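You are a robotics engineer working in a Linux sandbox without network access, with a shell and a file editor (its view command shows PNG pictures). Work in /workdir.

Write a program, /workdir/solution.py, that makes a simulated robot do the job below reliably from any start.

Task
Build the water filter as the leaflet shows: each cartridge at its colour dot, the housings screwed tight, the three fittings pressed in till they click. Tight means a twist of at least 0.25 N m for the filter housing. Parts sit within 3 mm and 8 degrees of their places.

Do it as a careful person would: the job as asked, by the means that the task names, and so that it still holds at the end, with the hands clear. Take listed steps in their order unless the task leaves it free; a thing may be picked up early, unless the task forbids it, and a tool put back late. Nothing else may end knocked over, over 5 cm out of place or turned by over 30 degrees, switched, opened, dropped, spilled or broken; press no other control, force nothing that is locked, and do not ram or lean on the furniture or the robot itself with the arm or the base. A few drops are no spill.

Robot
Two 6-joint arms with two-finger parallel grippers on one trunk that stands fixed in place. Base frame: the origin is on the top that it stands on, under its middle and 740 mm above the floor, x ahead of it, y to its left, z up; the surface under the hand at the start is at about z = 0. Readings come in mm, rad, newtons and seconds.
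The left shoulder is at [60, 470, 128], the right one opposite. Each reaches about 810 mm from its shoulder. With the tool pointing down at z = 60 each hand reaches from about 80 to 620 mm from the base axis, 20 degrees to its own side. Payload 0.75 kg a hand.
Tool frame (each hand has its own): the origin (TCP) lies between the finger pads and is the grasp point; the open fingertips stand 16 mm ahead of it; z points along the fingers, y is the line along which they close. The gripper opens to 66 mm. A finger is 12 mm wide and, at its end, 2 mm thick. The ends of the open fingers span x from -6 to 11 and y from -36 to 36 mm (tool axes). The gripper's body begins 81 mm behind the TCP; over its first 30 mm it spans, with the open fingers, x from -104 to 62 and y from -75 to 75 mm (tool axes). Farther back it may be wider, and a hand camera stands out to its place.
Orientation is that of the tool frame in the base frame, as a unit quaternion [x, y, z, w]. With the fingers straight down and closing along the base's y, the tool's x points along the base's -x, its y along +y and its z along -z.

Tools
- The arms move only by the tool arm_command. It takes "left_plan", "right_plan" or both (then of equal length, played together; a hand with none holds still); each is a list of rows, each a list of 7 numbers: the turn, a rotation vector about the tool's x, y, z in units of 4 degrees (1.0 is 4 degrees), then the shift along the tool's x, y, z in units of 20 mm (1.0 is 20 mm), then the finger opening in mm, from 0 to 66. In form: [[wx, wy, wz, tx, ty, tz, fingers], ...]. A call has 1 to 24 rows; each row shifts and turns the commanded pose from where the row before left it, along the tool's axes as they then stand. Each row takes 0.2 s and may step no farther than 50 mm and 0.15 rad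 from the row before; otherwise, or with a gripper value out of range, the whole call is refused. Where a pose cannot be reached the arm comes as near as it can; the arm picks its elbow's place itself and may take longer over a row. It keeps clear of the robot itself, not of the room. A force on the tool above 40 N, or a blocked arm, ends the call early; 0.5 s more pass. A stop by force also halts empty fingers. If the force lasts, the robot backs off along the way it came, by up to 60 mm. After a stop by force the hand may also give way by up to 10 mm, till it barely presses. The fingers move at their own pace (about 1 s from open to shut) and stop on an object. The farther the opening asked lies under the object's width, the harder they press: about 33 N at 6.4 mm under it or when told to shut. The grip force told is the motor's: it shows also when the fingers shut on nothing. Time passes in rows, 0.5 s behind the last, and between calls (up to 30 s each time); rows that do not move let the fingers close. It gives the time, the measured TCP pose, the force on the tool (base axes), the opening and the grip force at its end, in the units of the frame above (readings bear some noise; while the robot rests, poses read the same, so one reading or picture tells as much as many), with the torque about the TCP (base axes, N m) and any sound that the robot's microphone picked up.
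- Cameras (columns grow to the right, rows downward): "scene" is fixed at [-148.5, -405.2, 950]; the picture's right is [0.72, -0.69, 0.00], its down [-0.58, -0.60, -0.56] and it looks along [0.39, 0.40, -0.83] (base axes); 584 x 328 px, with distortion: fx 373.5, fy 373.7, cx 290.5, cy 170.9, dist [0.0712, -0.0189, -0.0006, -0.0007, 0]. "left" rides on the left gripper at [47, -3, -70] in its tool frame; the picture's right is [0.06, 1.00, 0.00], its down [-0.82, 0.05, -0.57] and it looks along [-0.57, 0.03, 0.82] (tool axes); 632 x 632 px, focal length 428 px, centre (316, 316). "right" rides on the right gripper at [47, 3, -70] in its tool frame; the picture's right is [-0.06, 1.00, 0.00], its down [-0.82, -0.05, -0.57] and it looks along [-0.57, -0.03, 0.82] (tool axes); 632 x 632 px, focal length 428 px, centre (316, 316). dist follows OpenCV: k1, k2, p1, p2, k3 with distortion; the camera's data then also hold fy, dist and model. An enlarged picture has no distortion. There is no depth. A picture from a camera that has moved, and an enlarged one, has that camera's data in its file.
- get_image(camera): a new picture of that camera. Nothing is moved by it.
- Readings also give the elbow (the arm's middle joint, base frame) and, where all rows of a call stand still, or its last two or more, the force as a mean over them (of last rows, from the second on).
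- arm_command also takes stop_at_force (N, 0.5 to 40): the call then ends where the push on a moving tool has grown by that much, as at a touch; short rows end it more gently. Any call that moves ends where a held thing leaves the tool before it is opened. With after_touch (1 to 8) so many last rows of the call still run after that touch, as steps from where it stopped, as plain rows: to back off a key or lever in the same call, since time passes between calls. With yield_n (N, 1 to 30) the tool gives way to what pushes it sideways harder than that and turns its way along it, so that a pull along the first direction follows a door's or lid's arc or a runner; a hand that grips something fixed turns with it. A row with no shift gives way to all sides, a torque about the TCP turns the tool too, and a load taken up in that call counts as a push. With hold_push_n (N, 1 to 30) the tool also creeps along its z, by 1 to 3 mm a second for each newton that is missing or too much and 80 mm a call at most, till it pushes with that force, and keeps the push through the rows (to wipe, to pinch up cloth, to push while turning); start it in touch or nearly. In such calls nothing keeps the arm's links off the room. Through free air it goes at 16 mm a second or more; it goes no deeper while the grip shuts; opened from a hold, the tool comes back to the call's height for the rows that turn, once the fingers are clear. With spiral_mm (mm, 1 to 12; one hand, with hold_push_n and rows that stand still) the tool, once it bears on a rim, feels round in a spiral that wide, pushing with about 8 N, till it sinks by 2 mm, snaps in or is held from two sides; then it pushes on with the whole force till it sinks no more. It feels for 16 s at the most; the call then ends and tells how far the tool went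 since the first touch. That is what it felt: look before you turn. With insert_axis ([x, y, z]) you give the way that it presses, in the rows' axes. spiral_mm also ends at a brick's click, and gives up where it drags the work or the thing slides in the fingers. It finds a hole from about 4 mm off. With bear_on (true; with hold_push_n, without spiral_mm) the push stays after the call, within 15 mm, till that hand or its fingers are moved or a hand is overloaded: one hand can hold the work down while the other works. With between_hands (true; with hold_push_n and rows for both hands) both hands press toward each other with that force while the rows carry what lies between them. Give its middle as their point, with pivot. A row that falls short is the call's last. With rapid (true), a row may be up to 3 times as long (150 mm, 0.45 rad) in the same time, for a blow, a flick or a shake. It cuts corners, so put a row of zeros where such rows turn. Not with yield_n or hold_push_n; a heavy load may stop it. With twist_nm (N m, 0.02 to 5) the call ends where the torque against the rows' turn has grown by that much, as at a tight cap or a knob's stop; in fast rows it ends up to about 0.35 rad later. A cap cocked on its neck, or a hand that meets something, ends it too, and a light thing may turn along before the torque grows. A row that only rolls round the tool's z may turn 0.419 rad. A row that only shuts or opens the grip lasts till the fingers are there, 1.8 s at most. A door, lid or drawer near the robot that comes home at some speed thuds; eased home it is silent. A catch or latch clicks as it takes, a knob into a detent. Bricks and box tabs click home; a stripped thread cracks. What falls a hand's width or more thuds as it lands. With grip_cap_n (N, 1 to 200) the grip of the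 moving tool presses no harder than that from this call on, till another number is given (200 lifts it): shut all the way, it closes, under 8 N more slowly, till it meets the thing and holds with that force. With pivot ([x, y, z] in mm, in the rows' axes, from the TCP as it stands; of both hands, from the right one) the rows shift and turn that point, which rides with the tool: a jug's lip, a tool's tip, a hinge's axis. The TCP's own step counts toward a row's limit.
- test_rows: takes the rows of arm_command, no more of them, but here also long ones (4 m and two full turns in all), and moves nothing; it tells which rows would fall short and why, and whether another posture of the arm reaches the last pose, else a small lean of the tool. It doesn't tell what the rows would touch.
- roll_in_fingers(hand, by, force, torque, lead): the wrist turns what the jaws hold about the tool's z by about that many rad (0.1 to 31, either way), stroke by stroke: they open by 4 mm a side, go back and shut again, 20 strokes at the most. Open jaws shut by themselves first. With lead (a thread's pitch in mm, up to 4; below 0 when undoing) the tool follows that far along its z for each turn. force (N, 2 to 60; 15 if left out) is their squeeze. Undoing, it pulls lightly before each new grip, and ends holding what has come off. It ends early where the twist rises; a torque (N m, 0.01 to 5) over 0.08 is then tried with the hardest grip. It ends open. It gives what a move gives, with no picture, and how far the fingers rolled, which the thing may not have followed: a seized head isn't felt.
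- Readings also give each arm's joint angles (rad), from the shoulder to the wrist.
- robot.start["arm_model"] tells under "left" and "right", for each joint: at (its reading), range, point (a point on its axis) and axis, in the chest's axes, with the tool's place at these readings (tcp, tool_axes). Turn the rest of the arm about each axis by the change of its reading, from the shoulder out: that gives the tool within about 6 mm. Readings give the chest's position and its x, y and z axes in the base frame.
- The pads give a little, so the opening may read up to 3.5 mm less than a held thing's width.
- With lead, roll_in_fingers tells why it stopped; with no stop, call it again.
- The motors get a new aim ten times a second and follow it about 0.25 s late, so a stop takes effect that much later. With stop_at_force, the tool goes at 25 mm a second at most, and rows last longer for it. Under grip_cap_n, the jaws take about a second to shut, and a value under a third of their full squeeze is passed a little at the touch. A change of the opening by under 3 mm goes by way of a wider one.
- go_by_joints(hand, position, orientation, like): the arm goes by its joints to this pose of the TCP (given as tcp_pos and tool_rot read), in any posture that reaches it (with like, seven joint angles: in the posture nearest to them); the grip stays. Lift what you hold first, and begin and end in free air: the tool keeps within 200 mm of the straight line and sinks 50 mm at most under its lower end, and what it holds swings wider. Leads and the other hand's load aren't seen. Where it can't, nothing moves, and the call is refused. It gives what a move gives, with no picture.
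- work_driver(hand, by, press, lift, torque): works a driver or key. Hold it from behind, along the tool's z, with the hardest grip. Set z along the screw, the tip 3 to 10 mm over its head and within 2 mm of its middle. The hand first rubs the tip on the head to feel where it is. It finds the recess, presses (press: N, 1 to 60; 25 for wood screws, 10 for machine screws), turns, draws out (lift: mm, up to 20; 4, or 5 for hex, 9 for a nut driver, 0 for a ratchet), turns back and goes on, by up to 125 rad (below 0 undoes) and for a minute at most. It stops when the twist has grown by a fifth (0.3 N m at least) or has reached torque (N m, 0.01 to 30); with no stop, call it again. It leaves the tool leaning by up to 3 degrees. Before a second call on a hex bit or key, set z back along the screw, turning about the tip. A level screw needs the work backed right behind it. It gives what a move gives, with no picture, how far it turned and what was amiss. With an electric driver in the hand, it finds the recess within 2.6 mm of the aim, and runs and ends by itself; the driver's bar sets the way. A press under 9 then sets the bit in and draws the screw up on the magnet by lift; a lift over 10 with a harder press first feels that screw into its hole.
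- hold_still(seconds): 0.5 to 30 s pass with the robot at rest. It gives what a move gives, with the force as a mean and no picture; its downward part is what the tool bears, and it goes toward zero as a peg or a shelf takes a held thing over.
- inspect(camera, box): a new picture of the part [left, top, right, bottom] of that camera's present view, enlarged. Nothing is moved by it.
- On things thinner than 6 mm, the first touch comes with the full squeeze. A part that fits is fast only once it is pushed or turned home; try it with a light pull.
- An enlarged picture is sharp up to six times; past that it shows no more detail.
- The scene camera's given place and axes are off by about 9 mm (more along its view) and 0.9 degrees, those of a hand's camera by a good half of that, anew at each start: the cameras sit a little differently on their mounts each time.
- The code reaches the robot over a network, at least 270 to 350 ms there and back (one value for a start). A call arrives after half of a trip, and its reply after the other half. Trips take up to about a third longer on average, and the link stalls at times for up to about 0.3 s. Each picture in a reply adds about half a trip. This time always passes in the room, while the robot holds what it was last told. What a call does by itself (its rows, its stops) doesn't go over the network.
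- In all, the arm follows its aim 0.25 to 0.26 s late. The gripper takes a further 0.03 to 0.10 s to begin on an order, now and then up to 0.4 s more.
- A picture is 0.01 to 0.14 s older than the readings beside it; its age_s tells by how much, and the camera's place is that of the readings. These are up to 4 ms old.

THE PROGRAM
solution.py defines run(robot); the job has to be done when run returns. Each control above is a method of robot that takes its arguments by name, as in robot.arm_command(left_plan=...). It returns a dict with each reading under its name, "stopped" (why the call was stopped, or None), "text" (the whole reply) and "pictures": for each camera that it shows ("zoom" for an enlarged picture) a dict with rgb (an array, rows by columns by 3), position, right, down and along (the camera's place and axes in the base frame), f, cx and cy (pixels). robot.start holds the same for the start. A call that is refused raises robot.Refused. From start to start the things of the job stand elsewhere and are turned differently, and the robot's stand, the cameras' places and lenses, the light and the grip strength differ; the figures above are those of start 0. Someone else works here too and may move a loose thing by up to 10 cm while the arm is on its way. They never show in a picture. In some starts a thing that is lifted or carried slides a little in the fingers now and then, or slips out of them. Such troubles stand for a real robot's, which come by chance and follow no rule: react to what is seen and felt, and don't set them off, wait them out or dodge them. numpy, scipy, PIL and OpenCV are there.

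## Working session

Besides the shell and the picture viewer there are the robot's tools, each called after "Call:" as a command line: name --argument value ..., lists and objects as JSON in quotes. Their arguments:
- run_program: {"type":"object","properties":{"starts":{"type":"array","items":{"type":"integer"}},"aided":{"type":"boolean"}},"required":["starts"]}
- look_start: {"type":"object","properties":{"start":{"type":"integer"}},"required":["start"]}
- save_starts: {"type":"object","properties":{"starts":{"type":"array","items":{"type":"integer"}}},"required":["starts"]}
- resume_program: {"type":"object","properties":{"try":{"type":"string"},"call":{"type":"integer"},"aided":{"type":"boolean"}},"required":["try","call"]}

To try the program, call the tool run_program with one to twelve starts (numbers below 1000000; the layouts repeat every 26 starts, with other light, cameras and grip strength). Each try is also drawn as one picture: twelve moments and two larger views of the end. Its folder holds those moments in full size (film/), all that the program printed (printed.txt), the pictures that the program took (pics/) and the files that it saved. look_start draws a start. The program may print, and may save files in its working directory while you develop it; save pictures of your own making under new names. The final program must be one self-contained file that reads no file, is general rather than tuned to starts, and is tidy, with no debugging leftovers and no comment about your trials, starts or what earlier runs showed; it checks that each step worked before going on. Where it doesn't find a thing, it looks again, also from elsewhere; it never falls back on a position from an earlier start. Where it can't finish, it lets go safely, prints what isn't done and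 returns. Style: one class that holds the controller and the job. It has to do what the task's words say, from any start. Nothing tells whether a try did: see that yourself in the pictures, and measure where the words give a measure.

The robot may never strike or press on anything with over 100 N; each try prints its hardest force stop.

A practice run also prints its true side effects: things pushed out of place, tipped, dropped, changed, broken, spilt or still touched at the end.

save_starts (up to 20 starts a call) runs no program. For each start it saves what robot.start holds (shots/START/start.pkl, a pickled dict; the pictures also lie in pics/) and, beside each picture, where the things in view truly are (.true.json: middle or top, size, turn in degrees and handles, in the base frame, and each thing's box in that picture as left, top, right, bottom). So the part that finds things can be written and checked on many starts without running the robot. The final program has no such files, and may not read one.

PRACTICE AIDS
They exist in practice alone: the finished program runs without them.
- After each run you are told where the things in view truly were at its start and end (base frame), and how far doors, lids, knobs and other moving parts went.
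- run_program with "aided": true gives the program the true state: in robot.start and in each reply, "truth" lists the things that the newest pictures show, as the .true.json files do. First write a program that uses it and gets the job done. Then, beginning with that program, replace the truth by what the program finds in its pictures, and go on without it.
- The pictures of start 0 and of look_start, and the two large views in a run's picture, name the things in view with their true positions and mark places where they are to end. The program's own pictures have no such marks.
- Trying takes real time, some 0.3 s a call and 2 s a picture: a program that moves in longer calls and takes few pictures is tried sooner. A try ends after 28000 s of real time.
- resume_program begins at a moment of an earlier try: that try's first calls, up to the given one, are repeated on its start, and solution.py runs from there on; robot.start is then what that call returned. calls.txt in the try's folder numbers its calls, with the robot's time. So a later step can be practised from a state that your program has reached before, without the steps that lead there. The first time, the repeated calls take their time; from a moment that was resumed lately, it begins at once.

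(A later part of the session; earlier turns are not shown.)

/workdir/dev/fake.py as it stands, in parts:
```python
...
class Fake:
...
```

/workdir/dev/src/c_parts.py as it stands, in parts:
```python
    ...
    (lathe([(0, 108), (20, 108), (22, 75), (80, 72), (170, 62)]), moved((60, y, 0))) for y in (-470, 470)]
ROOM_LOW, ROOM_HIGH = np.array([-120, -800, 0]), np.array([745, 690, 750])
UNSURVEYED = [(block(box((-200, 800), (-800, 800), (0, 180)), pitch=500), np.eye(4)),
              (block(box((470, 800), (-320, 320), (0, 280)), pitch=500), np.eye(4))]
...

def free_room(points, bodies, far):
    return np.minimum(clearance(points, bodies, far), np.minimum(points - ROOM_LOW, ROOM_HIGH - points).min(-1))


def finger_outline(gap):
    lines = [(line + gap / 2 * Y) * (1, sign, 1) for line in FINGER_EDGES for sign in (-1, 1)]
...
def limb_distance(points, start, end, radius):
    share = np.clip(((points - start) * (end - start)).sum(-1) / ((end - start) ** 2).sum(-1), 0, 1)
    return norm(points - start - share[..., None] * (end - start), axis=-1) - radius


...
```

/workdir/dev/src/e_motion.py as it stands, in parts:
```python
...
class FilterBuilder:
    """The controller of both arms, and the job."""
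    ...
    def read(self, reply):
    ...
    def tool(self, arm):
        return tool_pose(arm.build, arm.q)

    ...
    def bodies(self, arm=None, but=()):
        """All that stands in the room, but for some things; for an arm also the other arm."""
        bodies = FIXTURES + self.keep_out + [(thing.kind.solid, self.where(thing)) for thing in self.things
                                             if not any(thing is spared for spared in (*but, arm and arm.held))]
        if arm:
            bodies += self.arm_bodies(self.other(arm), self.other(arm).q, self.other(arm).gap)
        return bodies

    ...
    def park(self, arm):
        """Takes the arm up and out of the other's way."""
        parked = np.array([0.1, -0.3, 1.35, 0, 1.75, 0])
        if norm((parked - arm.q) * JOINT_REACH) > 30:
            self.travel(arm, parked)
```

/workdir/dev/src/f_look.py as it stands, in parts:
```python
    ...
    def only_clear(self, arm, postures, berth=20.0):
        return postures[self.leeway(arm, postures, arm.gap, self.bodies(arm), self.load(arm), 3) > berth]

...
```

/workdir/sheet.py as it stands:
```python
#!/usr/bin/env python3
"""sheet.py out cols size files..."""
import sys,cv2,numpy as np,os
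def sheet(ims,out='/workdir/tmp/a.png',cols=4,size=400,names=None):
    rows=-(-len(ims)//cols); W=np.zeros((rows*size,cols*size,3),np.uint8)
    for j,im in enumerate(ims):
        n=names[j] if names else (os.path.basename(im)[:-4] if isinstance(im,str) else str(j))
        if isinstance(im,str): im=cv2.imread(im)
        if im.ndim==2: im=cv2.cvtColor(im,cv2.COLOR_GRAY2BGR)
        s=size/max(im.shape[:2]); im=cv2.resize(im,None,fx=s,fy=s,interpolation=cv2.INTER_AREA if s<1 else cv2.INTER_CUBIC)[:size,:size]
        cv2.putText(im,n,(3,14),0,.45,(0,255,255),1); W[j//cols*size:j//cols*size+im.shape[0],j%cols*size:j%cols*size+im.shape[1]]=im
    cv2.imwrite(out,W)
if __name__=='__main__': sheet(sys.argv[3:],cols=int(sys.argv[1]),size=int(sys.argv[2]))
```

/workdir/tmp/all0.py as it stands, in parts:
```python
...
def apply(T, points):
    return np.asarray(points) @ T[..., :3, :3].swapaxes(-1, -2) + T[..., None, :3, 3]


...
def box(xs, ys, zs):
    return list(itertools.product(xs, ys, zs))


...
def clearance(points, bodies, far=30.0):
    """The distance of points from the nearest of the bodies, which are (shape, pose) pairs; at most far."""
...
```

```bash
cd /workdir/dev; cat src/e_motion.py src/f_look.py
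```

```text
# -------------------------------------------------------------------------------------------------------- the job

JOINT_REACH = np.array([500, 500, 400, 200, 250, 150])      # mm by which a rad of each joint counts as travel
LEAST_STEP = np.array([0.5, 0.5, 0.6, 1.5, 1.2, 5]) * 1e-3  # smaller corrections are lost in a joint's friction


class Setback(Exception):
    """A step did not come off."""


class FilterBuilder:
    """The controller of both arms, and the job."""

    def __init__(self, robot):
        self.robot, self.heard = robot, ""
        self.left, self.right = self.arms = [
            Record(name=hand, drawn=make_build(hand), build=make_build(hand), trim=ORIGIN, opening=WIDE_OPEN, held=None,
                   hold=None, slack=np.array([-PLAY, PLAY]), view=None) for hand in SIDE]
        self.things, self.base, self.keep_out = [], None, UNSURVEYED
        self.read(robot.start)
        for arm in self.arms:
            arm.aim = arm.q

    # ---- readings and commands

    def read(self, reply):
        self.heard += reply.get("text") or ""
        for arm in self.arms:
            arm.reading = pose(Rotation.from_quat(reply[arm.name + "_tool_rot"]).as_rotvec(), reply[arm.name + "_tcp_pos"])
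            arm.q = joints_for(arm.drawn, moved(arm.trim) @ arm.reading, 1)
            arm.gap, arm.force = reply[arm.name + "_finger_gap"], np.array(reply[arm.name + "_contact_force"])
            arm.torque = np.array(reply[arm.name + "_ft_torque"])
        return reply

    def other(self, arm):
        return self.right if arm is self.left else self.left

    def tool(self, arm):
        return tool_pose(arm.build, arm.q)

    def send(self, arm, aims, **options):
        """Moves the joints' aims through the given ones, a row each. Gives why the robot stopped, if it did."""
        rows = []
        for aim in aims:
            for parts in itertools.count(1):
                poses = tool_pose(arm.drawn, np.linspace(arm.aim, aim, parts + 1))
                steps = twist(inverse(poses[:-1]) @ poses[1:])
                if norm(steps[:, :3], axis=1).max() < 0.149 and norm(steps[:, 3:], axis=1).max() < 49:
                    break
            rows += np.c_[steps[:, :3] / np.radians(4), steps[:, 3:] / 20, [arm.opening] * parts].round(8).tolist()
            arm.aim = aim
        for chunk in np.array_split(rows, -(-len(rows) // 24)):
            reply = self.read(self.robot.arm_command(**{arm.name + "_plan": chunk.tolist()}, **options))
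            if reply["stopped"]:
                arm.aim = arm.q
                return reply["stopped"]
        return None

    def lead(self, arm):
        """By how much each joint's aim is ahead of the joint, the arm's sag left out."""
        return arm.aim + sag(arm.drawn, arm.q) - arm.q

    def drive(self, arm, path, free=True, rest=2, **options):
        """Leads the joints along a path. Each aim runs ahead by the joint's slack, which is learnt in free moves."""
        start, anchor, lead, aims = arm.q, arm.q, self.lead(arm), []
        heading = np.zeros(6)
        for q, sunk in zip(path, sag(arm.drawn, np.array(path))):
            going = abs(q - anchor) > LEAST_STEP
            heading = np.where(going, np.sign(q - anchor), heading)
            ahead = np.where(going, np.where(heading > 0, arm.slack[1], arm.slack[0]), lead)
            if not aims and abs(ahead - lead).max() > 0.004:
                aims.append(arm.aim + 0.85 * (ahead - lead))
            anchor, lead = np.where(going, q, anchor), ahead
            aims.append(anchor + lead - sunk)
        stopped = self.send(arm, aims + aims[-1:] * rest, **options)
        if stopped and free:
            raise Setback(f"the {arm.name} arm stopped: {stopped}")
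        if free:
            lead, side = self.lead(arm), (heading > 0).astype(int)
            change = (lead - arm.slack[side, range(6)]) * (heading != 0)
            stuck = (heading != 0) & (abs(arm.q - start) < LEAST_STEP / 2)
            arm.slack[side, range(6)] += change + stuck * heading * PLAY / 20
            arm.slack[1 - side, range(6)] += change * (abs(arm.q - start) > 0.2) / 2
            arm.slack = np.clip(arm.slack, [-2.5 * PLAY, -0.5 * PLAY], [0.5 * PLAY, 2.5 * PLAY])
        return stopped

    def eased(self, arm, q):
        """The aim at which the joints, standing at q, push neither way."""
        return q + arm.slack.mean(0) - sag(arm.drawn, q)

    def set_fingers(self, arm, opening):
        """Lets the arm rest and moves the fingers."""
        rows = 3 + int(min(abs(opening - arm.gap), 25 if opening == 0 else WIDE_OPEN) / 11)
        arm.opening = float(np.clip(opening, 0, WIDE_OPEN))
        self.send(arm, [self.eased(arm, arm.q)] * rows)

    def reach(self, arm, T):
        q = joints_for(arm.build, T)
        if joint_room(q).min() < -0.07:
            raise Setback(f"a pose is out of the {arm.name} arm's reach")
        return q

    def slide(self, arm, T, pace=12.0, **options):
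        """Moves the tool straight to T, by at most pace mm a row."""
        start = self.tool(arm)
        way = twist(inverse(start) @ T)
        shares = paced(max(norm(way[3:]) / pace, norm(way[:3]) / 0.1))
        return self.drive(arm, self.reach(arm, start @ untwist(np.outer(shares, way))), **options)

    def settle(self, arm, T, point=10 * Z, within=0.7):
        """Brings the tool to T, correcting till the given point of it is within so many mm of its place."""
        for _ in range(5):
            miss = inverse(T) @ self.tool(arm)
            if norm(place(miss, point) - point) < within and norm(twist(miss)[:3]) < 0.012:
                return
            self.slide(arm, T)

    # ---- keeping clear

    def where(self, thing):
        for arm in self.arms:
            if arm.held is thing:
                return self.tool(arm) @ arm.hold
        return thing.pose if thing.seat is None else self.base.pose @ thing.seat

    def arm_bodies(self, arm, q, gap):
        frames = chain(arm.build, q)
        rods = [(a[0], b[0], radius, radius, 0) for a, b, radius in limbs(frames)]
        bounds = [(*(end + side), 0, 0, 0, 0) for rod in rods for end in rod[:2] for side in (-40, 40)]
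        return [(hand_shape(round(gap)), frames[-1]), (make_shape(rods, skin=bounds), np.eye(4))]

    def bodies(self, arm=None, but=()):
        """All that stands in the room, but for some things; for an arm also the other arm."""
        bodies = FIXTURES + self.keep_out + [(thing.kind.solid, self.where(thing)) for thing in self.things
                                             if not any(thing is spared for spared in (*but, arm and arm.held))]
        if arm:
            bodies += self.arm_bodies(self.other(arm), self.other(arm).q, self.other(arm).gap)
        return bodies

    def leeway(self, arm, q, gap, bodies, load=None, thinning=1):
        """For each posture, the room (mm, up to 40) that arm and hand have to spare, and the points of a load."""
        frames = chain(arm.build, np.atleast_2d(q))
        hand = hand_shape(round(gap)).skin[::thinning, :3]
        points, (upper, fore, wrist) = apply(frames[-1], hand), limbs(frames)
        rooms = [free_room(points, bodies, 46.5) - hand_margin(hand), limb_distance(points[:, ::2], *upper) - 10,
                 3 * limb_distance(points[:, ::2], *fore)]
        for start, end, radius in (fore, wrist):
            rooms.append(free_room(start + (end - start) * np.linspace(0, 1, 9)[:, None], bodies, radius + 46.0) - radius - 6)
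        if load is not None:
            rooms.append(free_room(apply(frames[-1], load), bodies, 40.0))
        return np.concatenate(rooms, 1).min(1)

    def load(self, arm):
        return apply(arm.hold, arm.held.kind.points) if arm.held else None

    def route(self, arm, goal, berth=20.0):
        """Postures through which the arm comes to the goal, keeping the berth except near both ends."""
        bodies, load, ends = self.bodies(arm), self.load(arm), np.array([arm.q, goal])
        end_room, tools = self.leeway(arm, ends, arm.gap, bodies, load, 2), tool_pose(arm.build, ends)

        def clear(q):
            away = norm((q[:, None] - ends) * JOINT_REACH, axis=-1)
            return self.leeway(arm, q, arm.gap, bodies, load, 2) >= np.minimum(berth, (end_room - 2 + away / 12).min(1))

        aside = [moved(h * Z) @ tools @ moved(-back * Z) for h in (0, 60, 130, 220) for back in (0, 60, 130)][1:]
        mixed = ends[0] + RANDOM.uniform(-0.1, 1.1, (50, 6)) * (ends[1] - ends[0]) + RANDOM.normal(0, 0.15, (50, 6))
        lifted = np.r_[ends, ends, mixed] - np.outer(np.r_[0.2, 0.2, 0.45, 0.45, RANDOM.uniform(0, 0.7, 50)], np.eye(6)[1])
        nodes = np.clip(np.r_[joints_for(arm.build, np.concatenate(aside)), lifted], JOINT_LOW, JOINT_HIGH)
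        nodes = np.r_[ends, nodes[clear(nodes)][:45]]
        apart = norm((nodes[:, None] - nodes) * JOINT_REACH, axis=-1)
        queue, reached = [(0, 0, [0])], set()
        while queue:
            _, cost, way = heapq.heappop(queue)
            if way[-1] in reached or len(way) > 1 and not all(
                    clear(np.linspace(*nodes[way[-2:]], int(apart[way[-2], way[-1]] / step) + 3)).all() for step in (90, 15)):
                continue
            if way[-1] == 1:
                return nodes[way]
            reached.add(way[-1])
            for node in set(range(len(nodes))) - reached:
                further = cost + apart[way[-1], node] + 80
                heapq.heappush(queue, (further + apart[node, 1], further, way + [node]))
        if berth > 10:
            return self.route(arm, goal, berth / 2)
        raise Setback(f"there is no free way for the {arm.name} arm")

    def travel(self, arm, goal):
        """Takes the arm through free air to a posture."""
        if norm((goal - arm.q) * JOINT_REACH) < 4:
            return
        path = []
        for a, b in itertools.pairwise(self.route(arm, goal)):
            poses = tool_pose(arm.drawn, np.linspace(a, b, 11))
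            steps = twist(inverse(poses[:-1]) @ poses[1:])
            rows = 10 * max(norm(steps[:, 3:], axis=1).max() / 40, norm(steps[:, :3], axis=1).max() / 0.14)
            path += list(a + np.outer(paced(rows), b - a))
        self.drive(arm, path)

    def park(self, arm):
        """Takes the arm up and out of the other's way."""
        parked = np.array([0.1, -0.3, 1.35, 0, 1.75, 0])
        if norm((parked - arm.q) * JOINT_REACH) > 30:
            self.travel(arm, parked)

    # ---- looking

    def look(self, arm):
        """A view from the arm's camera. The camera's place in it is also the finest reading of the arm's pose."""
        picture = self.robot.get_image(camera=arm.name)["pictures"][arm.name]
        turn = Rotation.from_matrix(np.transpose([picture[key] for key in ("right", "down", "along")])).as_rotvec()
        reading = pose(turn, picture["position"]) @ inverse(arm.drawn.mount)
        arm.q, arm.picture = joints_for(arm.drawn, reading, 1), picture
        arm.view = make_view(picture, self.tool(arm), arm.build.mount, arm.gap)
        return arm.view

    def viewpoints(self, arm, targets, distances, slant, count=600):
        """Random postures from which the camera has one of the targets just above the fingertips."""
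        tilt, swing, roll = RANDOM.random((3, count)) ** [[0.5], [1], [1]] * [[slant], [2 * np.pi], [2 * np.pi]]
        cameras = (moved(RANDOM.choice(np.atleast_2d(targets), count)) @ spin(Z, swing) @ spin(X, np.pi - tilt) @ spin(Z, roll)
                   @ moved(-np.outer(RANDOM.uniform(*distances, count), Z)) @ spin(X, -0.27))
        q = joints_for(arm.build, cameras @ inverse(arm.build.mount), 2)
        return q[joint_room(q) > 0.1]

    def only_clear(self, arm, postures, berth=20.0):
        return postures[self.leeway(arm, postures, arm.gap, self.bodies(arm), self.load(arm), 3) > berth]

    def tour(self, arm, postures):
        """Views from the postures, the nearest first."""
        postures = list(postures)
        while postures:
            self.travel(arm, postures.pop(norm((np.array(postures) - arm.q) * JOINT_REACH, axis=1).argmin()))
            yield self.look(arm)

    def sight_fingers(self, arm, pictures):
        views = [make_view(picture, np.eye(4), arm.build.mount, None) for picture in pictures]
        fit = max((fit_pose(views, finger_outline(WIDE_OPEN), np.eye(4), arm.build.mount, BUILD_SPREAD[7] * share)
                   for share in (1, 1, 0.3)), key=lambda fit: fit.quality)
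        return make_sighting(arm.name, None, views[0], fit, (0.002, 0.1))

    def sight_base(self, arm, view):
        """The base's fit in a view from an arm that is not yet calibrated, or None."""
        guesses = likely_poses([view], BASE, BASE.rests[0], np.array([50, -300]), np.array([600, 300]), 2)
        fits = [fit_pose([view], BASE.shape, T @ spin(Z, half), T, (0.04, 0.04, 0.04, 6, 6, 12))
                for _, T in guesses for half in (0, np.pi)]
        fits = [fit for fit in fits if fit.quality > 0.6 and fit.count > 300]
        return max(fits, key=lambda fit: fit.quality + colour_score([view], BASE.shape, fit.pose) / 2, default=None)

    def calibrate(self):
        """Learns the true build of both arms and where their cameras sit, from many views of the base."""
        sightings, base = {}, None
        for arm in self.arms:
            self.park(arm)
        for arm, wanted in ((self.left, 8), (self.right, 9), (self.left, 9)):
            self.park(self.other(arm))
            pictures, strays = [], 0
            while len(used := [s.q for s in sightings.values() if s.hand == arm.name and s.q is not None]) < wanted:
                if len(pictures) > 2 * wanted or strays > 2:
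                    raise Setback("the base is not to be seen at rest")
                if base is None or not used:
                    choice = self.viewpoints(arm, (290, 0, 0) if base is None else base[:3, 3], (400, 480), 0.45, 1500)
                else:
                    choice = self.viewpoints(arm, apply(base, NECKS) / 2 + base[:3, 3] / 2, (220, 400), 0.7, 1500)
                choice = self.only_clear(arm, choice, 38 if len(used) < 3 else 20)
                novelty = norm((choice[:, None] - np.array(used + [arm.q])) * (4, 3, 2, 1.5, 1.5, 0.6), axis=-1).min(1)
                self.travel(arm, choice[np.argmax(novelty * bool(pictures) - norm((choice - arm.q) * JOINT_REACH, axis=1) / 400)])
                view = self.look(arm)
                pictures.append(arm.picture)
                if len(used) in (0, 5):
                    sightings[arm.name] = self.sight_fingers(arm, pictures[-6:])
                    view = make_view(arm.picture, self.tool(arm), inverse(sightings[arm.name].pose), arm.gap)
                fit = self.sight_base(arm, view)
                if fit and base is None:
                    base = levelled(fit.pose)
                if fit and (abs(twist(inverse(base) @ fit.pose)) > np.repeat((0.35, 110 if len(used) < 4 else 20), 3)).any():
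                    strays += 1
                elif fit:
                    sightings[len(sightings)] = make_sighting(arm.name, arm.q, view, fit, (0.0005, 0.15))
                    builds, base, misses = calibrate(list(sightings.values()), base)
                    self.left.build, self.right.build = builds.values()
        if np.sort(misses)[-3] > 8 or misses[-1] > 8:
            raise Setback("the views of the base do not agree")
        self.base = self.note(BASE, base)

    def note(self, kind, T):
        self.things.append(Record(kind=kind, pose=T, seat=None))
        return self.things[-1]

    def survey(self, arm, count=7):
        """Views from above that together cover the arm's side of the table, most of it twice."""
        self.park(self.other(arm))
        spots = np.array(box(range(-40, 721, 40), -arm.build.side * np.arange(-20, 621, 40), (0, 100)), float)
        spots = spots[clearance(spots, FIXTURES) > 0]
        choice = self.only_clear(arm, self.viewpoints(arm, spots[spots[:, 2] == 0], (400, 470), 0.3, 1000))
        cameras = tool_pose(arm.build, choice) @ arm.build.mount
        covers = pixel(arm.view.free, project(arm.view, apply(inverse(cameras), spots)))
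        covers &= angle_between(cameras[:, None, :3, 3] - spots, Z) < 0.65
        wanted, chosen = np.ones(len(spots)), []
        for _ in range(count):
            chosen.append(np.argmax(covers @ wanted))
            wanted[covers[chosen[-1]]] *= 0.25
            covers[chosen[-1]] = False
        return list(self.tour(arm, choice[chosen]))
```

```bash
cd /workdir/dev; cat build.py wrap.py m1.py lib.py fake.py
```

```text
#!/usr/bin/env python3
"""build.py final | build.py MAINFILE [run tag]: writes solution.py"""
import sys,glob,re,pickle,base64,zlib
src=''.join(open(f).read() for f in sorted(glob.glob('/workdir/dev/src/*.py')))
if sys.argv[1]=='final':
    src=''.join(l for l in src.splitlines(True) if not re.match(r'\s*(say|snap|keep)\(',l))
else:
    src+=open('/workdir/dev/wrap.py').read()
    if len(sys.argv)>2:
        S=[s for s in pickle.load(open(f'/workdir/runs/{sys.argv[2]}/log.pkl','rb'))['snaps'] if s[1]==sys.argv[3] or str(s[0])==sys.argv[3]][0]
        src+=f"import base64, zlib\nSTATE = zlib.decompress(base64.b64decode({base64.b64encode(zlib.compress(S[2]))!r}))\n"; print('resume at call',S[0])
    else: src+="STATE = None\n"
    src+=open('/workdir/dev/'+sys.argv[1]).read()
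open('/workdir/solution.py','w').write(src); compile(src,'solution.py','exec'); print(len(src.splitlines()),'lines')


# ======================= development wrapper (not part of the final program)
import pickle, time, traceback, copy
np.set_printoptions(precision=2, suppress=True, linewidth=200)
LOG = dict(calls=[], views=[], events=[], snaps=[], fits=[])
JOB = []
def say(*a):
    LOG['events'].append(f"[{len(LOG['calls'])}] " + ' '.join(f'{x:.2f}' if isinstance(x, (float, np.floating)) else str(x) for x in a))
class Tap:
    def __init__(s, robot): s._r = robot; s.start = robot.start; s.Refused = robot.Refused; s.truth = None
    def __getattr__(s, name):
        def f(**k):
            t = time.time(); r = getattr(s._r, name)(**k)
            if r.get('truth'): s.truth = r['truth']
            extra = ' | '.join(l for l in r['text'].split('\n') if not l.startswith(('left_', 'right_', 'chest', 'left joints', 'right joints', 'clock')))
            LOG['calls'].append(dict(name=name, args={a: (len(b) if 'plan' in a else b) for a, b in k.items()}, dt=time.time() - t, extra=extra,
                r={a: b for a, b in r.items() if a not in ('pictures', 'text')}, aim={a.name: a.aim for a in JOB[0].arms}, slack={a.name: a.slack.copy() for a in JOB[0].arms},
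                pics={c: {a: b for a, b in p.items() if a != 'rgb'} for c, p in r.get('pictures', {}).items()}))
            if name != 'get_image' and extra.strip(' |'): say('  robot:', extra[:400])
            return r
        return f
_look = FilterBuilder.look
def look(self, arm):
    v = _look(self, arm); v.index = len(LOG['views'])
    LOG['views'].append(dict(call=len(LOG['calls']), hand=arm.name, q=arm.q, tool=self.tool(arm), mount=arm.build.mount, gap=arm.gap, reading=arm.reading,
        by=[f.name for f in traceback.extract_stack()[-6:-1]]))
    return v
FilterBuilder.look = look
KINDS = {k.name: k for k in [v for v in globals().values() if isinstance(v, Record) and hasattr(v, 'rests')] + list(CARTRIDGES.values())}
class Pk(pickle.Pickler):
    def persistent_id(s, o): return o.name if isinstance(o, Record) and hasattr(o, 'rests') else None
class Un(pickle.Unpickler):
    def persistent_load(s, n): return KINDS[n]
def snap(job, tag):
    import io
    d = {k: v for k, v in vars(job).items() if k not in ('robot', 'left', 'right', 'heard')}
    d['arms'] = [Record(**{k: v for k, v in vars(a).items() if k not in ('view', 'picture')}) for a in job.arms]
    b = io.BytesIO(); Pk(b).dump(d); LOG['snaps'].append((len(LOG['calls']), tag, b.getvalue())); say('SNAP', tag)
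def restore(job, data):
    import io
    vars(job).update(Un(io.BytesIO(data)).load()); job.left, job.right = job.arms
    for a in job.arms: a.view = None
def run(robot):
    t0, c0 = time.time(), time.process_time(); job = FilterBuilder(Tap(robot)); JOB.append(job)
    try: main(job)
    except Exception: say(traceback.format_exc()); print(traceback.format_exc()[-600:])
    finally:
        snap(job, 'end')
        print(f"calls {len(LOG['calls'])} pics {len(LOG['views'])} real {time.time() - t0:.0f} cpu {time.process_time() - c0:.0f}")
        pickle.dump(LOG, open('log.pkl', 'wb')); open('events.txt', 'w').write('\n'.join(LOG['events']) + '\n')
def main(job):
    job.calibrate(); snap(job,'calibrated')
    for arm in job.arms: job.survey(arm); say(arm.name, arm.build.errors[[0,6,7]]*[1e3,1e3,1e3,1,1,1], arm.build.offsets*1e3)
    arm=job.right; T=pose(np.pi*Y,(300,-100,230))@spin(Y,-.3)
    job.travel(arm,job.reach(arm,T))
    for k in range(6):
        G=moved(RANDOM.normal(0,2 if k%2 else 10,3))@T
        for i in range(4):
            job.slide(arm,G); say(k,i,twist(inverse(G)@job.tool(arm))*[1e3,1e3,1e3,1,1,1],(arm.q-job.reach(arm,G))*1e3,(arm.slack*1e3).ravel())
        T=G
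import sys,glob,json,os,pickle,time
sys.path.insert(0,'/workdir')
from sheet import sheet
_src=''.join(open(f).read() for f in sorted(glob.glob('/workdir/dev/src/*.py'))); _f=f'/workdir/tmp/all{os.getpid()%4}.py'; open(_f,'w').write(_src); exec(compile(_src,_f,'exec'))
np.set_printoptions(precision=2,suppress=True,linewidth=200)
NOM={h:make_build(h) for h in SIDE}
def camT(p):
    M=np.array([p['right'],p['down'],p['along']]).T; u,_,v=np.linalg.svd(M); T=moved(p['position']); T[:3,:3]=u@v; return T
def load(run):
    L=pickle.load(open(f'/workdir/runs/{run}/log.pkl','rb'))
    fs=[f for f in sorted(glob.glob(f'/workdir/runs/{run}/pics/*.png'),key=lambda f:int(os.path.basename(f).split('_')[0])) if not os.path.basename(f).startswith('000')]
    out=[]
    for e in L:
        for c,p in e['pics'].items():
            f=fs.pop(0); p=dict(p); p['file']=f; p['name']=os.path.basename(f)[:-4]; p['rgb']=cv2.imread(f)[...,::-1].copy(); p['h']=e['args'].get('camera'); p['last']=e['last']; p['zoom']=c=='zoom'; p['truth']=e['r'].get('truth'); p['n']=e['n']
            out.append(p)
    return out
def draw(view,items,s=1,crop=False,size=None,gain=1):
    """items: (shape,T); green = on an edge"""
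    pts=[]
    for shape,T in items:
        P,g,m,f=match_edges(view,shape,T,1.0); pts+=list(zip(project(view,apply(inverse(view.camera),P)),(f>.4)&(abs(m)<.9)))
    o=np.zeros(2); w=632
    if crop and pts:
        U=np.array([p[0] for p in pts]); w=np.ptp(U,axis=0).max()*1.15+16; o=(U.max(0)+U.min(0))/2-w/2
    if size: s=size/w
    im=cv2.warpAffine(np.clip(view.image[...,::-1]*gain,0,255).astype(np.uint8),np.array([[s,0,-o[0]*s],[0,s,-o[1]*s]]),(int(w*s),)*2,flags=cv2.INTER_CUBIC)
    for u,ok in pts: cv2.circle(im,tuple(int(x) for x in np.round((u-o)*s*16)),18,(0,255,0) if ok else (0,0,255),-1,cv2.LINE_AA,4)
    return im
"""kinematic stand-in for the robot, to try code paths offline"""
import os; os.environ['PARTS']='abcdefghijk'
from lib import *
import lib
exec(open('/workdir/dev/wrap.py').read(),vars(lib)); from lib import *
class Fake:
    class Refused(Exception): pass
    def __init__(s):
        s.T={h:pose(np.pi*Y,(340,-170*SIDE[h],240)) for h in SIDE}; s.gap={h:66 for h in SIDE}; s.start=s.reply(); s.rows=0
    def reply(s):
        r=dict(stopped=None,text='')
        for h in SIDE: r.update({h+'_tool_rot':Rotation.from_matrix(s.T[h][:3,:3]).as_quat(),h+'_tcp_pos':s.T[h][:3,3],h+'_finger_gap':s.gap[h],h+'_contact_force':[0]*3,h+'_ft_torque':[0]*3})
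        return r
    def arm_command(s,**k):
        for h in SIDE:
            for r in k.get(h+'_plan',[]): s.T[h]=s.T[h]@pose(np.radians(4)*np.array(r[:3]),20*np.array(r[3:6])); s.gap[h]=r[6]; s.rows+=1
        return s.reply()
def loadrun(run):
    L=pickle.load(open(f'/workdir/runs/{run}/log.pkl','rb')); L['run']=run
    L['files']=[f for f in sorted(glob.glob(f'/workdir/runs/{run}/pics/*.png'),key=lambda f:int(os.path.basename(f).split('_')[0])) if not os.path.basename(f).startswith('000') and 'scene' not in f and 'zoom' not in f]
    return L
def getview(L,i):
    d=L['views'][i]; p=dict(L['calls'][d['call']-1]['pics'][d['hand']]); p['rgb']=cv2.imread(L['files'][i-len(L['views'])])[...,::-1]
    v=make_view(p,d['tool'],d['mount'],d['gap']); v.index=i; v.hand=d['hand']; return v
def getjob(L,tag='end'):
    job=FilterBuilder(Fake()); restore(job,[s for s in L['snaps'] if tag in(s[1],s[0])][0][2]); return job
```

```bash
cd /workdir/dev; python - <<'E'
import re
p='src/c_parts.py'; s=open(p).read()
s=s.replace('''ROOM_LOW, ROOM_HIGH = np.array([-120, -800, 0]), np.array([745, 690, 750])
''','''ROOM_LOW, ROOM_HIGH = np.array([-300, -800, 0]), np.array([680, 575, 750.0])    # till the walls have been seen
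UPPER_ARM = np.array(box((-13, 85), (-50, 50), (312,)) + box((-13,), (-50, 50), (120, 220)), float)
''')
s=s.replace('''def free_room(points, bodies, far):
    return np.minimum(clearance(points, bodies, far), np.minimum(points - ROOM_LOW, ROOM_HIGH - points).min(-1))


''','')
open(p,'w').write(s)
p='src/e_motion.py'; s=open(p).read()
s=s.replace("self.things, self.base, self.keep_out = [], None, UNSURVEYED","self.things, self.base, self.keep_out, self.walls = [], None, UNSURVEYED, ROOM_HIGH.copy()")
s=s.replace("free_room(","self.free_room(")
s=s.replace('''    def leeway(self''','''    def free_room(self, points, bodies, far):
        return np.minimum(clearance(points, bodies, far), np.minimum(points - ROOM_LOW, self.walls - points).min(-1))

    def leeway(self''')
s=s.replace('''                 3 * limb_distance(points[:, ::2], *fore)]''','''                 3 * limb_distance(points[:, ::2], *fore), self.free_room(apply(frames[1], UPPER_ARM), (), 46.0) - 6]''')
open(p,'w').write(s)
p='src/f_look.py'; s=open(p).read()
s=s.replace("(220, 400), 0.7, 1500)","(220, 420), 0.75, 4000)").replace("(400, 480), 0.45, 1500)","(400, 480), 0.5, 3000)")
s=s.replace("choice = self.only_clear(arm, choice, 38","choice = self.only_clear(arm, choice[:400], 38")
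open(p,'w').write(s)
E
python build.py m1.py; python - <<'E'
import sys; sys.path.insert(0,'/workdir/dev')
from fake import *
job=FilterBuilder(Fake())
for a in job.arms:
    job.park(a); print(a.q, job.tool(a)[:3,3], job.leeway(a,a.q,66,job.bodies(a)))
E
```

```text
1071 lines
[ 0.1  -0.32  1.35  0.    1.75 -0.01] [348.73 442.36 398.74] [38.75]
[ 0.1  -0.32  1.35  0.    1.75 -0.01] [ 348.73 -442.36  398.74] [40.]
```

Call:
run_program --starts '[2,8,11,12,17,24,25,13]' --aided true

```text
start 2: the program ran to its end; ended at 281 s after 107 calls; force stops 0; side effects: none; picture: runs/012_start2/film.png
truly, at the start (base frame, mm): water filter base middle [303.0, 52.0, 26.0], turned -65.0 degrees; housing seal middle [236.0, 311.0, 31.0], turned -90.0 degrees; orange filter cartridge middle [244.0, 529.0, 50.0], turned -174.0 degrees; housing seal middle [321.0, 310.0, 31.0], turned -90.0 degrees; black filter cartridge middle [393.0, 544.0, 50.0], turned 92.0 degrees; housing seal middle [406.0, 310.0, 31.0], turned -90.0 degrees; green filter cartridge middle [236.0, 424.0, 55.0], turned -90.0 degrees; filter housing middle [231.0, -255.0, 80.0], turned -70.0 degrees; filter housing middle [336.0, -189.0, 80.0], turned 158.0 degrees; filter housing middle [405.0, -297.0, 80.0], turned 8.0 degrees; filter spout middle [266.0, -368.0, 25.0], turned 59.0 degrees; drain stopper middle [76.0, -294.0, 16.0], turned 84.0 degrees; cartridge board middle [321.0, 363.0, 14.0], turned -90.0 degrees; water filter leaflet middle [568.0, 60.0, 133.0], turned -90.0 degrees; housing board middle [318.0, -260.0, 10.0], turned -90.0 degrees
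truly, at the end (base frame, mm): water filter base middle [303.0, 52.0, 26.0], turned -65.0 degrees; housing seal middle [236.0, 311.0, 31.0], turned -90.0 degrees; orange filter cartridge middle [244.0, 529.0, 50.0], turned -174.0 degrees; housing seal middle [321.0, 310.0, 31.0], turned -90.0 degrees; black filter cartridge middle [393.0, 544.0, 50.0], turned 92.0 degrees; housing seal middle [406.0, 310.0, 31.0], turned -90.0 degrees; green filter cartridge middle [236.0, 424.0, 55.0], turned -90.0 degrees; filter housing middle [231.0, -255.0, 80.0], turned -70.0 degrees; filter housing middle [336.0, -189.0, 80.0], turned 158.0 degrees; filter housing middle [405.0, -297.0, 80.0], turned 8.0 degrees; inlet elbow middle [560.0, -238.0, 8.0], turned 32.0 degrees; filter spout middle [266.0, -368.0, 25.0], turned 59.0 degrees; drain stopper middle [76.0, -294.0, 16.0], turned 84.0 degrees; housing board middle [318.0, -260.0, 10.0], turned -90.0 degrees; water filter leaflet middle [568.0, 60.0, 133.0], turned -90.0 degrees; cartridge board middle [321.0, 363.0, 14.0], turned -90.0 degrees
calls 107 pics 32 real 172 cpu 19

start 8: the program ran to its end; ended at 268 s after 102 calls; force stops 0; side effects: none; picture: runs/012_start8/film.png
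truly, at the start (base frame, mm): water filter base middle [270.0, 27.0, 26.0], turned -166.0 degrees; housing seal middle [283.0, 277.0, 31.0], turned -90.0 degrees; orange filter cartridge middle [384.0, 510.0, 50.0], turned -77.0 degrees; housing seal middle [368.0, 277.0, 31.0], turned -90.0 degrees; black filter cartridge middle [553.0, 421.0, 50.0], turned 97.0 degrees; housing seal middle [453.0, 277.0, 31.0], turned -90.0 degrees; green filter cartridge middle [189.0, 367.0, 50.0], turned -113.0 degrees; filter housing middle [283.0, -250.0, 80.0], turned -90.0 degrees; filter housing middle [393.0, -246.0, 80.0], turned -96.0 degrees; filter housing middle [468.0, -294.0, 80.0], turned -104.0 degrees; inlet elbow middle [105.0, -222.0, 8.0], turned 54.0 degrees; filter spout middle [489.0, -47.0, 13.0], turned -170.0 degrees; drain stopper middle [513.0, -49.0, 9.0], turned 101.0 degrees; cartridge board middle [368.0, 330.0, 14.0], turned -90.0 degrees; water filter leaflet middle [623.0, 26.0, 133.0], turned -88.0 degrees; housing board middle [368.0, -310.0, 10.0], turned -90.0 degrees
truly, at the end (base frame, mm): water filter base middle [270.0, 27.0, 26.0], turned -166.0 degrees; housing seal middle [283.0, 277.0, 31.0], turned -90.0 degrees; orange filter cartridge middle [384.0, 510.0, 50.0], turned -77.0 degrees; housing seal middle [368.0, 277.0, 31.0], turned -90.0 degrees; black filter cartridge middle [553.0, 421.0, 50.0], turned 97.0 degrees; housing seal middle [453.0, 277.0, 31.0], turned -90.0 degrees; green filter cartridge middle [189.0, 367.0, 50.0], turned -113.0 degrees; filter housing middle [393.0, -246.0, 80.0], turned -96.0 degrees; filter housing middle [468.0, -294.0, 80.0], turned -104.0 degrees; inlet elbow middle [105.0,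 -222.0, 8.0], turned 54.0 degrees; filter spout middle [489.0, -47.0, 13.0], turned -170.0 degrees; drain stopper middle [513.0, -49.0, 9.0], turned 101.0 degrees; housing board middle [368.0, -310.0, 10.0], turned -90.0 degrees; water filter leaflet middle [623.0, 26.0, 133.0], turned -88.0 degrees; cartridge board middle [368.0, 330.0, 14.0], turned -90.0 degrees
calls 102 pics 32 real 161 cpu 18

start 11: the program ran to its end; ended at 259 s after 104 calls; force stops 0; side effects: none; picture: runs/012_start11/film.png
truly, at the start (base frame, mm): water filter base middle [238.0, -24.0, 26.0], turned -125.0 degrees; housing seal middle [274.0, 253.0, 31.0], turned -90.0 degrees; housing seal middle [359.0, 253.0, 31.0], turned -90.0 degrees; housing seal middle [444.0, 253.0, 31.0], turned -90.0 degrees; green filter cartridge middle [242.0, 474.0, 50.0], turned 74.0 degrees; filter housing middle [249.0, -262.0, 80.0], turned -89.0 degrees; filter housing middle [335.0, -309.0, 80.0], turned 22.0 degrees; filter housing middle [419.0, -260.0, 80.0], turned -89.0 degrees; inlet elbow middle [600.0, -362.0, 8.0], turned 180.0 degrees; filter spout middle [400.0, -385.0, 89.0], turned -89.0 degrees; drain stopper middle [342.0, -467.0, 16.0], turned -22.0 degrees; housing board middle [335.0, -321.0, 10.0], turned -89.0 degrees; water filter leaflet middle [609.0, 33.0, 133.0], turned -89.0 degrees; cartridge board middle [359.0, 306.0, 14.0], turned -90.0 degrees
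truly, at the end (base frame, mm): water filter base middle [238.0, -24.0, 26.0], turned -125.0 degrees; housing seal middle [274.0, 253.0, 31.0], turned -90.0 degrees; orange filter cartridge middle [456.0, 484.0, 50.0], turned 51.0 degrees; housing seal middle [359.0, 253.0, 31.0], turned -90.0 degrees; black filter cartridge middle [444.0, 366.0, 55.0], turned -90.0 degrees; housing seal middle [444.0, 253.0, 31.0], turned -90.0 degrees; green filter cartridge middle [242.0, 474.0, 50.0], turned 74.0 degrees; filter housing middle [249.0, -262.0, 80.0], turned -89.0 degrees; filter housing middle [335.0, -309.0, 80.0], turned 22.0 degrees; filter housing middle [419.0, -260.0, 80.0], turned -89.0 degrees; inlet elbow middle [600.0, -362.0, 8.0], turned 180.0 degrees; filter spout middle [400.0, -385.0, 89.0], turned -89.0 degrees; drain stopper middle [342.0, -467.0, 16.0], turned -22.0 degrees; housing board middle [335.0, -321.0, 10.0], turned -89.0 degrees; water filter leaflet middle [609.0, 33.0, 133.0], turned -89.0 degrees; cartridge board middle [359.0, 306.0, 14.0], turned -90.0 degrees
calls 104 pics 32 real 168 cpu 19

start 12: the program ran to its end; ended at 272 s after 104 calls; force stops 0; side effects: none; picture: runs/012_start12/film.png
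truly, at the start (base frame, mm): water filter base middle [177.0, 61.0, 26.0], turned 73.0 degrees; housing seal middle [233.0, 327.0, 31.0], turned -90.0 degrees; orange filter cartridge middle [181.0, 564.0, 50.0], turned -16.0 degrees; housing seal middle [318.0, 327.0, 31.0], turned -90.0 degrees; black filter cartridge middle [403.0, 440.0, 55.0], turned -90.0 degrees; housing seal middle [403.0, 327.0, 31.0], turned -90.0 degrees; green filter cartridge middle [141.0, 295.0, 50.0], turned 115.0 degrees; filter housing middle [209.0, -172.0, 80.0], turned 15.0 degrees; filter housing middle [325.0, -199.0, 80.0], turned -74.0 degrees; filter housing middle [400.0, -212.0, 80.0], turned -180.0 degrees; inlet elbow middle [432.0, -389.0, 8.0], turned -78.0 degrees; filter spout middle [593.0, -159.0, 11.0], turned 58.0 degrees; drain stopper middle [234.0, -398.0, 16.0], turned -138.0 degrees; housing board middle [314.0, -256.0, 10.0], turned -91.0 degrees; water filter leaflet middle [566.0, 81.0, 133.0], turned -90.0 degrees; cartridge board middle [318.0, 380.0, 14.0], turned -90.0 degrees
truly, at the end (base frame, mm): water filter base middle [177.0, 61.0, 26.0], turned 73.0 degrees; housing seal middle [233.0, 327.0, 31.0], turned -90.0 degrees; orange filter cartridge middle [181.0, 564.0, 50.0], turned -16.0 degrees; housing seal middle [318.0, 327.0, 31.0], turned -90.0 degrees; black filter cartridge middle [403.0, 440.0, 55.0], turned -90.0 degrees; housing seal middle [403.0, 327.0, 31.0], turned -90.0 degrees; green filter cartridge middle [141.0, 295.0, 50.0], turned 115.0 degrees; filter housing middle [209.0, -172.0, 80.0], turned 15.0 degrees; filter housing middle [325.0, -199.0, 80.0], turned -74.0 degrees; filter housing middle [400.0, -212.0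, 80.0], turned -180.0 degrees; inlet elbow middle [432.0, -389.0, 8.0], turned -78.0 degrees; filter spout middle [593.0, -159.0, 11.0], turned 58.0 degrees; drain stopper middle [234.0, -398.0, 16.0], turned -138.0 degrees; housing board middle [314.0, -256.0, 10.0], turned -91.0 degrees; water filter leaflet middle [566.0, 81.0, 133.0], turned -90.0 degrees; cartridge board middle [318.0, 380.0, 14.0], turned -90.0 degrees
calls 104 pics 32 real 167 cpu 18

start 17: the program ran to its end; ended at 267 s after 103 calls; force stops 0; side effects: none; picture: runs/012_start17/film.png
truly, at the start (base frame, mm): water filter base middle [373.0, 13.0, 26.0], turned -87.0 degrees; housing seal middle [283.0, 277.0, 31.0], turned -90.0 degrees; orange filter cartridge middle [457.0, 499.0, 50.0], turned 79.0 degrees; housing seal middle [368.0, 277.0, 31.0], turned -90.0 degrees; black filter cartridge middle [453.0, 390.0, 55.0], turned -90.0 degrees; housing seal middle [453.0, 277.0, 31.0], turned -90.0 degrees; green filter cartridge middle [333.0, 478.0, 50.0], turned 33.0 degrees; filter housing middle [237.0, -345.0, 80.0], turned 63.0 degrees; filter housing middle [361.0, -269.0, 80.0], turned -165.0 degrees; filter housing middle [439.0, -339.0, 80.0], turned -97.0 degrees; inlet elbow middle [180.0, -43.0, 8.0], turned 149.0 degrees; filter spout middle [235.0, -432.0, 19.0], turned 62.0 degrees; drain stopper middle [464.0, -99.0, 16.0], turned 110.0 degrees; cartridge board middle [368.0, 330.0, 14.0], turned -90.0 degrees; housing board middle [324.0, -335.0, 10.0], turned -96.0 degrees; water filter leaflet middle [618.0, 10.0, 133.0], turned -90.0 degrees
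truly, at the end (base frame, mm): water filter base middle [373.0, 13.0, 26.0], turned -87.0 degrees; housing seal middle [283.0, 277.0, 31.0], turned -90.0 degrees; orange filter cartridge middle [457.0, 499.0, 50.0], turned 79.0 degrees; housing seal middle [368.0, 277.0, 31.0], turned -90.0 degrees; black filter cartridge middle [453.0, 390.0, 55.0], turned -90.0 degrees; housing seal middle [453.0, 277.0, 31.0], turned -90.0 degrees; green filter cartridge middle [333.0, 478.0, 50.0], turned 33.0 degrees; filter housing middle [237.0, -345.0, 80.0], turned 63.0 degrees; filter housing middle [361.0, -269.0, 80.0], turned -165.0 degrees; filter housing middle [439.0, -339.0, 80.0], turned -97.0 degrees; inlet elbow middle [180.0, -43.0, 8.0], turned 149.0 degrees; filter spout middle [235.0, -432.0, 19.0], turned 62.0 degrees; drain stopper middle [464.0, -99.0, 16.0], turned 110.0 degrees; housing board middle [324.0, -335.0, 10.0], turned -96.0 degrees; water filter leaflet middle [618.0, 10.0, 133.0], turned -90.0 degrees; cartridge board middle [368.0, 330.0, 14.0], turned -90.0 degrees
calls 103 pics 32 real 171 cpu 19

start 24: the program ran to its end; ended at 296 s after 111 calls; force stops 0; side effects: none; picture: runs/012_start24/film.png
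truly, at the start (base frame, mm): water filter base middle [252.0, 36.0, 26.0], turned 3.0 degrees; housing seal middle [253.0, 244.0, 31.0], turned -88.0 degrees; orange filter cartridge middle [311.0, 515.0, 50.0], turned -124.0 degrees; housing seal middle [338.0, 247.0, 31.0], turned -88.0 degrees; black filter cartridge middle [517.0, 498.0, 50.0], turned 178.0 degrees; housing seal middle [423.0, 250.0, 31.0], turned -88.0 degrees; green filter cartridge middle [250.0, 357.0, 55.0], turned -88.0 degrees; filter housing middle [233.0, -319.0, 80.0], turned -149.0 degrees; filter housing middle [308.0, -227.0, 80.0], turned 159.0 degrees; filter housing middle [406.0, -256.0, 80.0], turned 30.0 degrees; inlet elbow middle [367.0, -94.0, 8.0], turned -56.0 degrees; filter spout middle [510.0, -491.0, 10.0], turned -9.0 degrees; drain stopper middle [583.0, -364.0, 16.0], turned -44.0 degrees; housing board middle [324.0, -287.0, 10.0], turned -94.0 degrees; cartridge board middle [337.0, 300.0, 14.0], turned -88.0 degrees; water filter leaflet middle [606.0, 2.0, 133.0], turned -94.0 degrees
truly, at the end (base frame, mm): water filter base middle [252.0, 36.0, 26.0], turned 3.0 degrees; housing seal middle [253.0, 244.0, 31.0], turned -88.0 degrees; orange filter cartridge middle [311.0, 515.0, 50.0], turned -124.0 degrees; housing seal middle [338.0, 247.0, 31.0], turned -88.0 degrees; black filter cartridge middle [517.0, 498.0, 50.0], turned 178.0 degrees; housing seal middle [423.0, 250.0, 31.0], turned -88.0 degrees; green filter cartridge middle [250.0, 357.0, 55.0], turned -88.0 degrees; filter housing middle [233.0, -319.0, 80.0], turned -149.0 degrees; filter housing middle [308.0, -227.0, 80.0], turned 159.0 degrees; filter housing middle [406.0, -256.0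, 80.0], turned 30.0 degrees; inlet elbow middle [367.0, -94.0, 8.0], turned -56.0 degrees; filter spout middle [510.0, -491.0, 10.0], turned -9.0 degrees; drain stopper middle [583.0, -364.0, 16.0], turned -44.0 degrees; housing board middle [324.0, -287.0, 10.0], turned -94.0 degrees; water filter leaflet middle [606.0, 2.0, 133.0], turned -94.0 degrees; cartridge board middle [337.0, 300.0, 14.0], turned -88.0 degrees
calls 111 pics 34 real 179 cpu 20

start 25: the program ran to its end; ended at 282 s after 106 calls; force stops 0; side effects: none; picture: runs/012_start25/film.png
truly, at the start (base frame, mm): water filter base middle [424.0, 6.0, 26.0], turned 80.0 degrees; housing seal middle [283.0, 277.0, 31.0], turned -90.0 degrees; orange filter cartridge middle [366.0, 473.0, 50.0], turned 106.0 degrees; housing seal middle [368.0, 277.0, 31.0], turned -90.0 degrees; black filter cartridge middle [503.0, 470.0, 50.0], turned 3.0 degrees; housing seal middle [453.0, 277.0, 31.0], turned -90.0 degrees; green filter cartridge middle [122.0, 301.0, 50.0], turned 153.0 degrees; filter housing middle [313.0, -372.0, 80.0], turned 26.0 degrees; filter housing middle [387.0, -276.0, 80.0], turned -88.0 degrees; filter housing middle [480.0, -254.0, 80.0], turned 70.0 degrees; inlet elbow middle [69.0, -196.0, 8.0], turned -104.0 degrees; filter spout middle [364.0, -499.0, 10.0], turned -175.0 degrees; drain stopper middle [253.0, -109.0, 16.0], turned -152.0 degrees; cartridge board middle [368.0, 330.0, 14.0], turned -90.0 degrees; water filter leaflet middle [627.0, 25.0, 133.0], turned -90.0 degrees; housing board middle [389.0, -336.0, 10.0], turned -88.0 degrees
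truly, at the end (base frame, mm): water filter base middle [424.0, 6.0, 26.0], turned 80.0 degrees; housing seal middle [283.0, 277.0, 31.0], turned -90.0 degrees; orange filter cartridge middle [366.0, 473.0, 50.0], turned 106.0 degrees; housing seal middle [368.0, 277.0, 31.0], turned -90.0 degrees; black filter cartridge middle [503.0, 470.0, 50.0], turned 3.0 degrees; housing seal middle [453.0, 277.0, 31.0], turned -90.0 degrees; green filter cartridge middle [122.0, 301.0, 50.0], turned 153.0 degrees; filter housing middle [313.0, -372.0, 80.0], turned 26.0 degrees; filter housing middle [387.0, -276.0, 80.0], turned -88.0 degrees; filter housing middle [480.0, -254.0, 80.0], turned 70.0 degrees; inlet elbow middle [69.0, -196.0, 8.0], turned -104.0 degrees; filter spout middle [364.0, -499.0, 10.0], turned -175.0 degrees; drain stopper middle [253.0, -109.0, 16.0], turned -152.0 degrees; housing board middle [389.0, -336.0, 10.0], turned -88.0 degrees; water filter leaflet middle [627.0, 25.0, 133.0], turned -90.0 degrees; cartridge board middle [368.0, 330.0, 14.0], turned -90.0 degrees
calls 106 pics 32 real 174 cpu 19

start 13: the program ran to its end; ended at 288 s after 107 calls; force stops 0; side effects: none; picture: runs/012_start13/film.png
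truly, at the start (base frame, mm): water filter base middle [266.0, -56.0, 26.0], turned -11.0 degrees; housing seal middle [235.0, 229.0, 31.0], turned -81.0 degrees; orange filter cartridge middle [302.0, 354.0, 55.0], turned -81.0 degrees; housing seal middle [319.0, 242.0, 31.0], turned -81.0 degrees; black filter cartridge middle [394.0, 476.0, 50.0], turned 75.0 degrees; housing seal middle [403.0, 255.0, 31.0], turned -81.0 degrees; green filter cartridge middle [316.0, 497.0, 50.0], turned -110.0 degrees; filter housing middle [311.0, -306.0, 80.0], turned -171.0 degrees; filter housing middle [387.0, -310.0, 80.0], turned -80.0 degrees; filter housing middle [453.0, -231.0, 80.0], turned 109.0 degrees; inlet elbow middle [104.0, -209.0, 8.0], turned 124.0 degrees; filter spout middle [616.0, -178.0, 11.0], turned 81.0 degrees; drain stopper middle [204.0, -376.0, 16.0], turned 161.0 degrees; cartridge board middle [311.0, 294.0, 14.0], turned -81.0 degrees; housing board middle [368.0, -310.0, 10.0], turned -90.0 degrees; water filter leaflet middle [587.0, 46.0, 133.0], turned -93.0 degrees
truly, at the end (base frame, mm): water filter base middle [266.0, -56.0, 26.0], turned -11.0 degrees; housing seal middle [235.0, 229.0, 31.0], turned -81.0 degrees; orange filter cartridge middle [302.0, 354.0, 55.0], turned -81.0 degrees; housing seal middle [319.0, 242.0, 31.0], turned -81.0 degrees; black filter cartridge middle [394.0, 476.0, 50.0], turned 75.0 degrees; housing seal middle [403.0, 255.0, 31.0], turned -81.0 degrees; green filter cartridge middle [316.0, 497.0, 50.0], turned -110.0 degrees; filter housing middle [311.0, -306.0, 80.0], turned -171.0 degrees; filter housing middle [387.0, -310.0, 80.0], turned -80.0 degrees; filter housing middle [453.0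, -231.0, 80.0], turned 109.0 degrees; inlet elbow middle [104.0, -209.0, 8.0], turned 124.0 degrees; filter spout middle [616.0, -178.0, 11.0], turned 81.0 degrees; drain stopper middle [204.0, -376.0, 16.0], turned 161.0 degrees; cartridge board middle [311.0, 294.0, 14.0], turned -81.0 degrees; housing board middle [368.0, -310.0, 10.0], turned -90.0 degrees; water filter leaflet middle [587.0, 46.0, 133.0], turned -93.0 degrees
calls 107 pics 32 real 184 cpu 19
```

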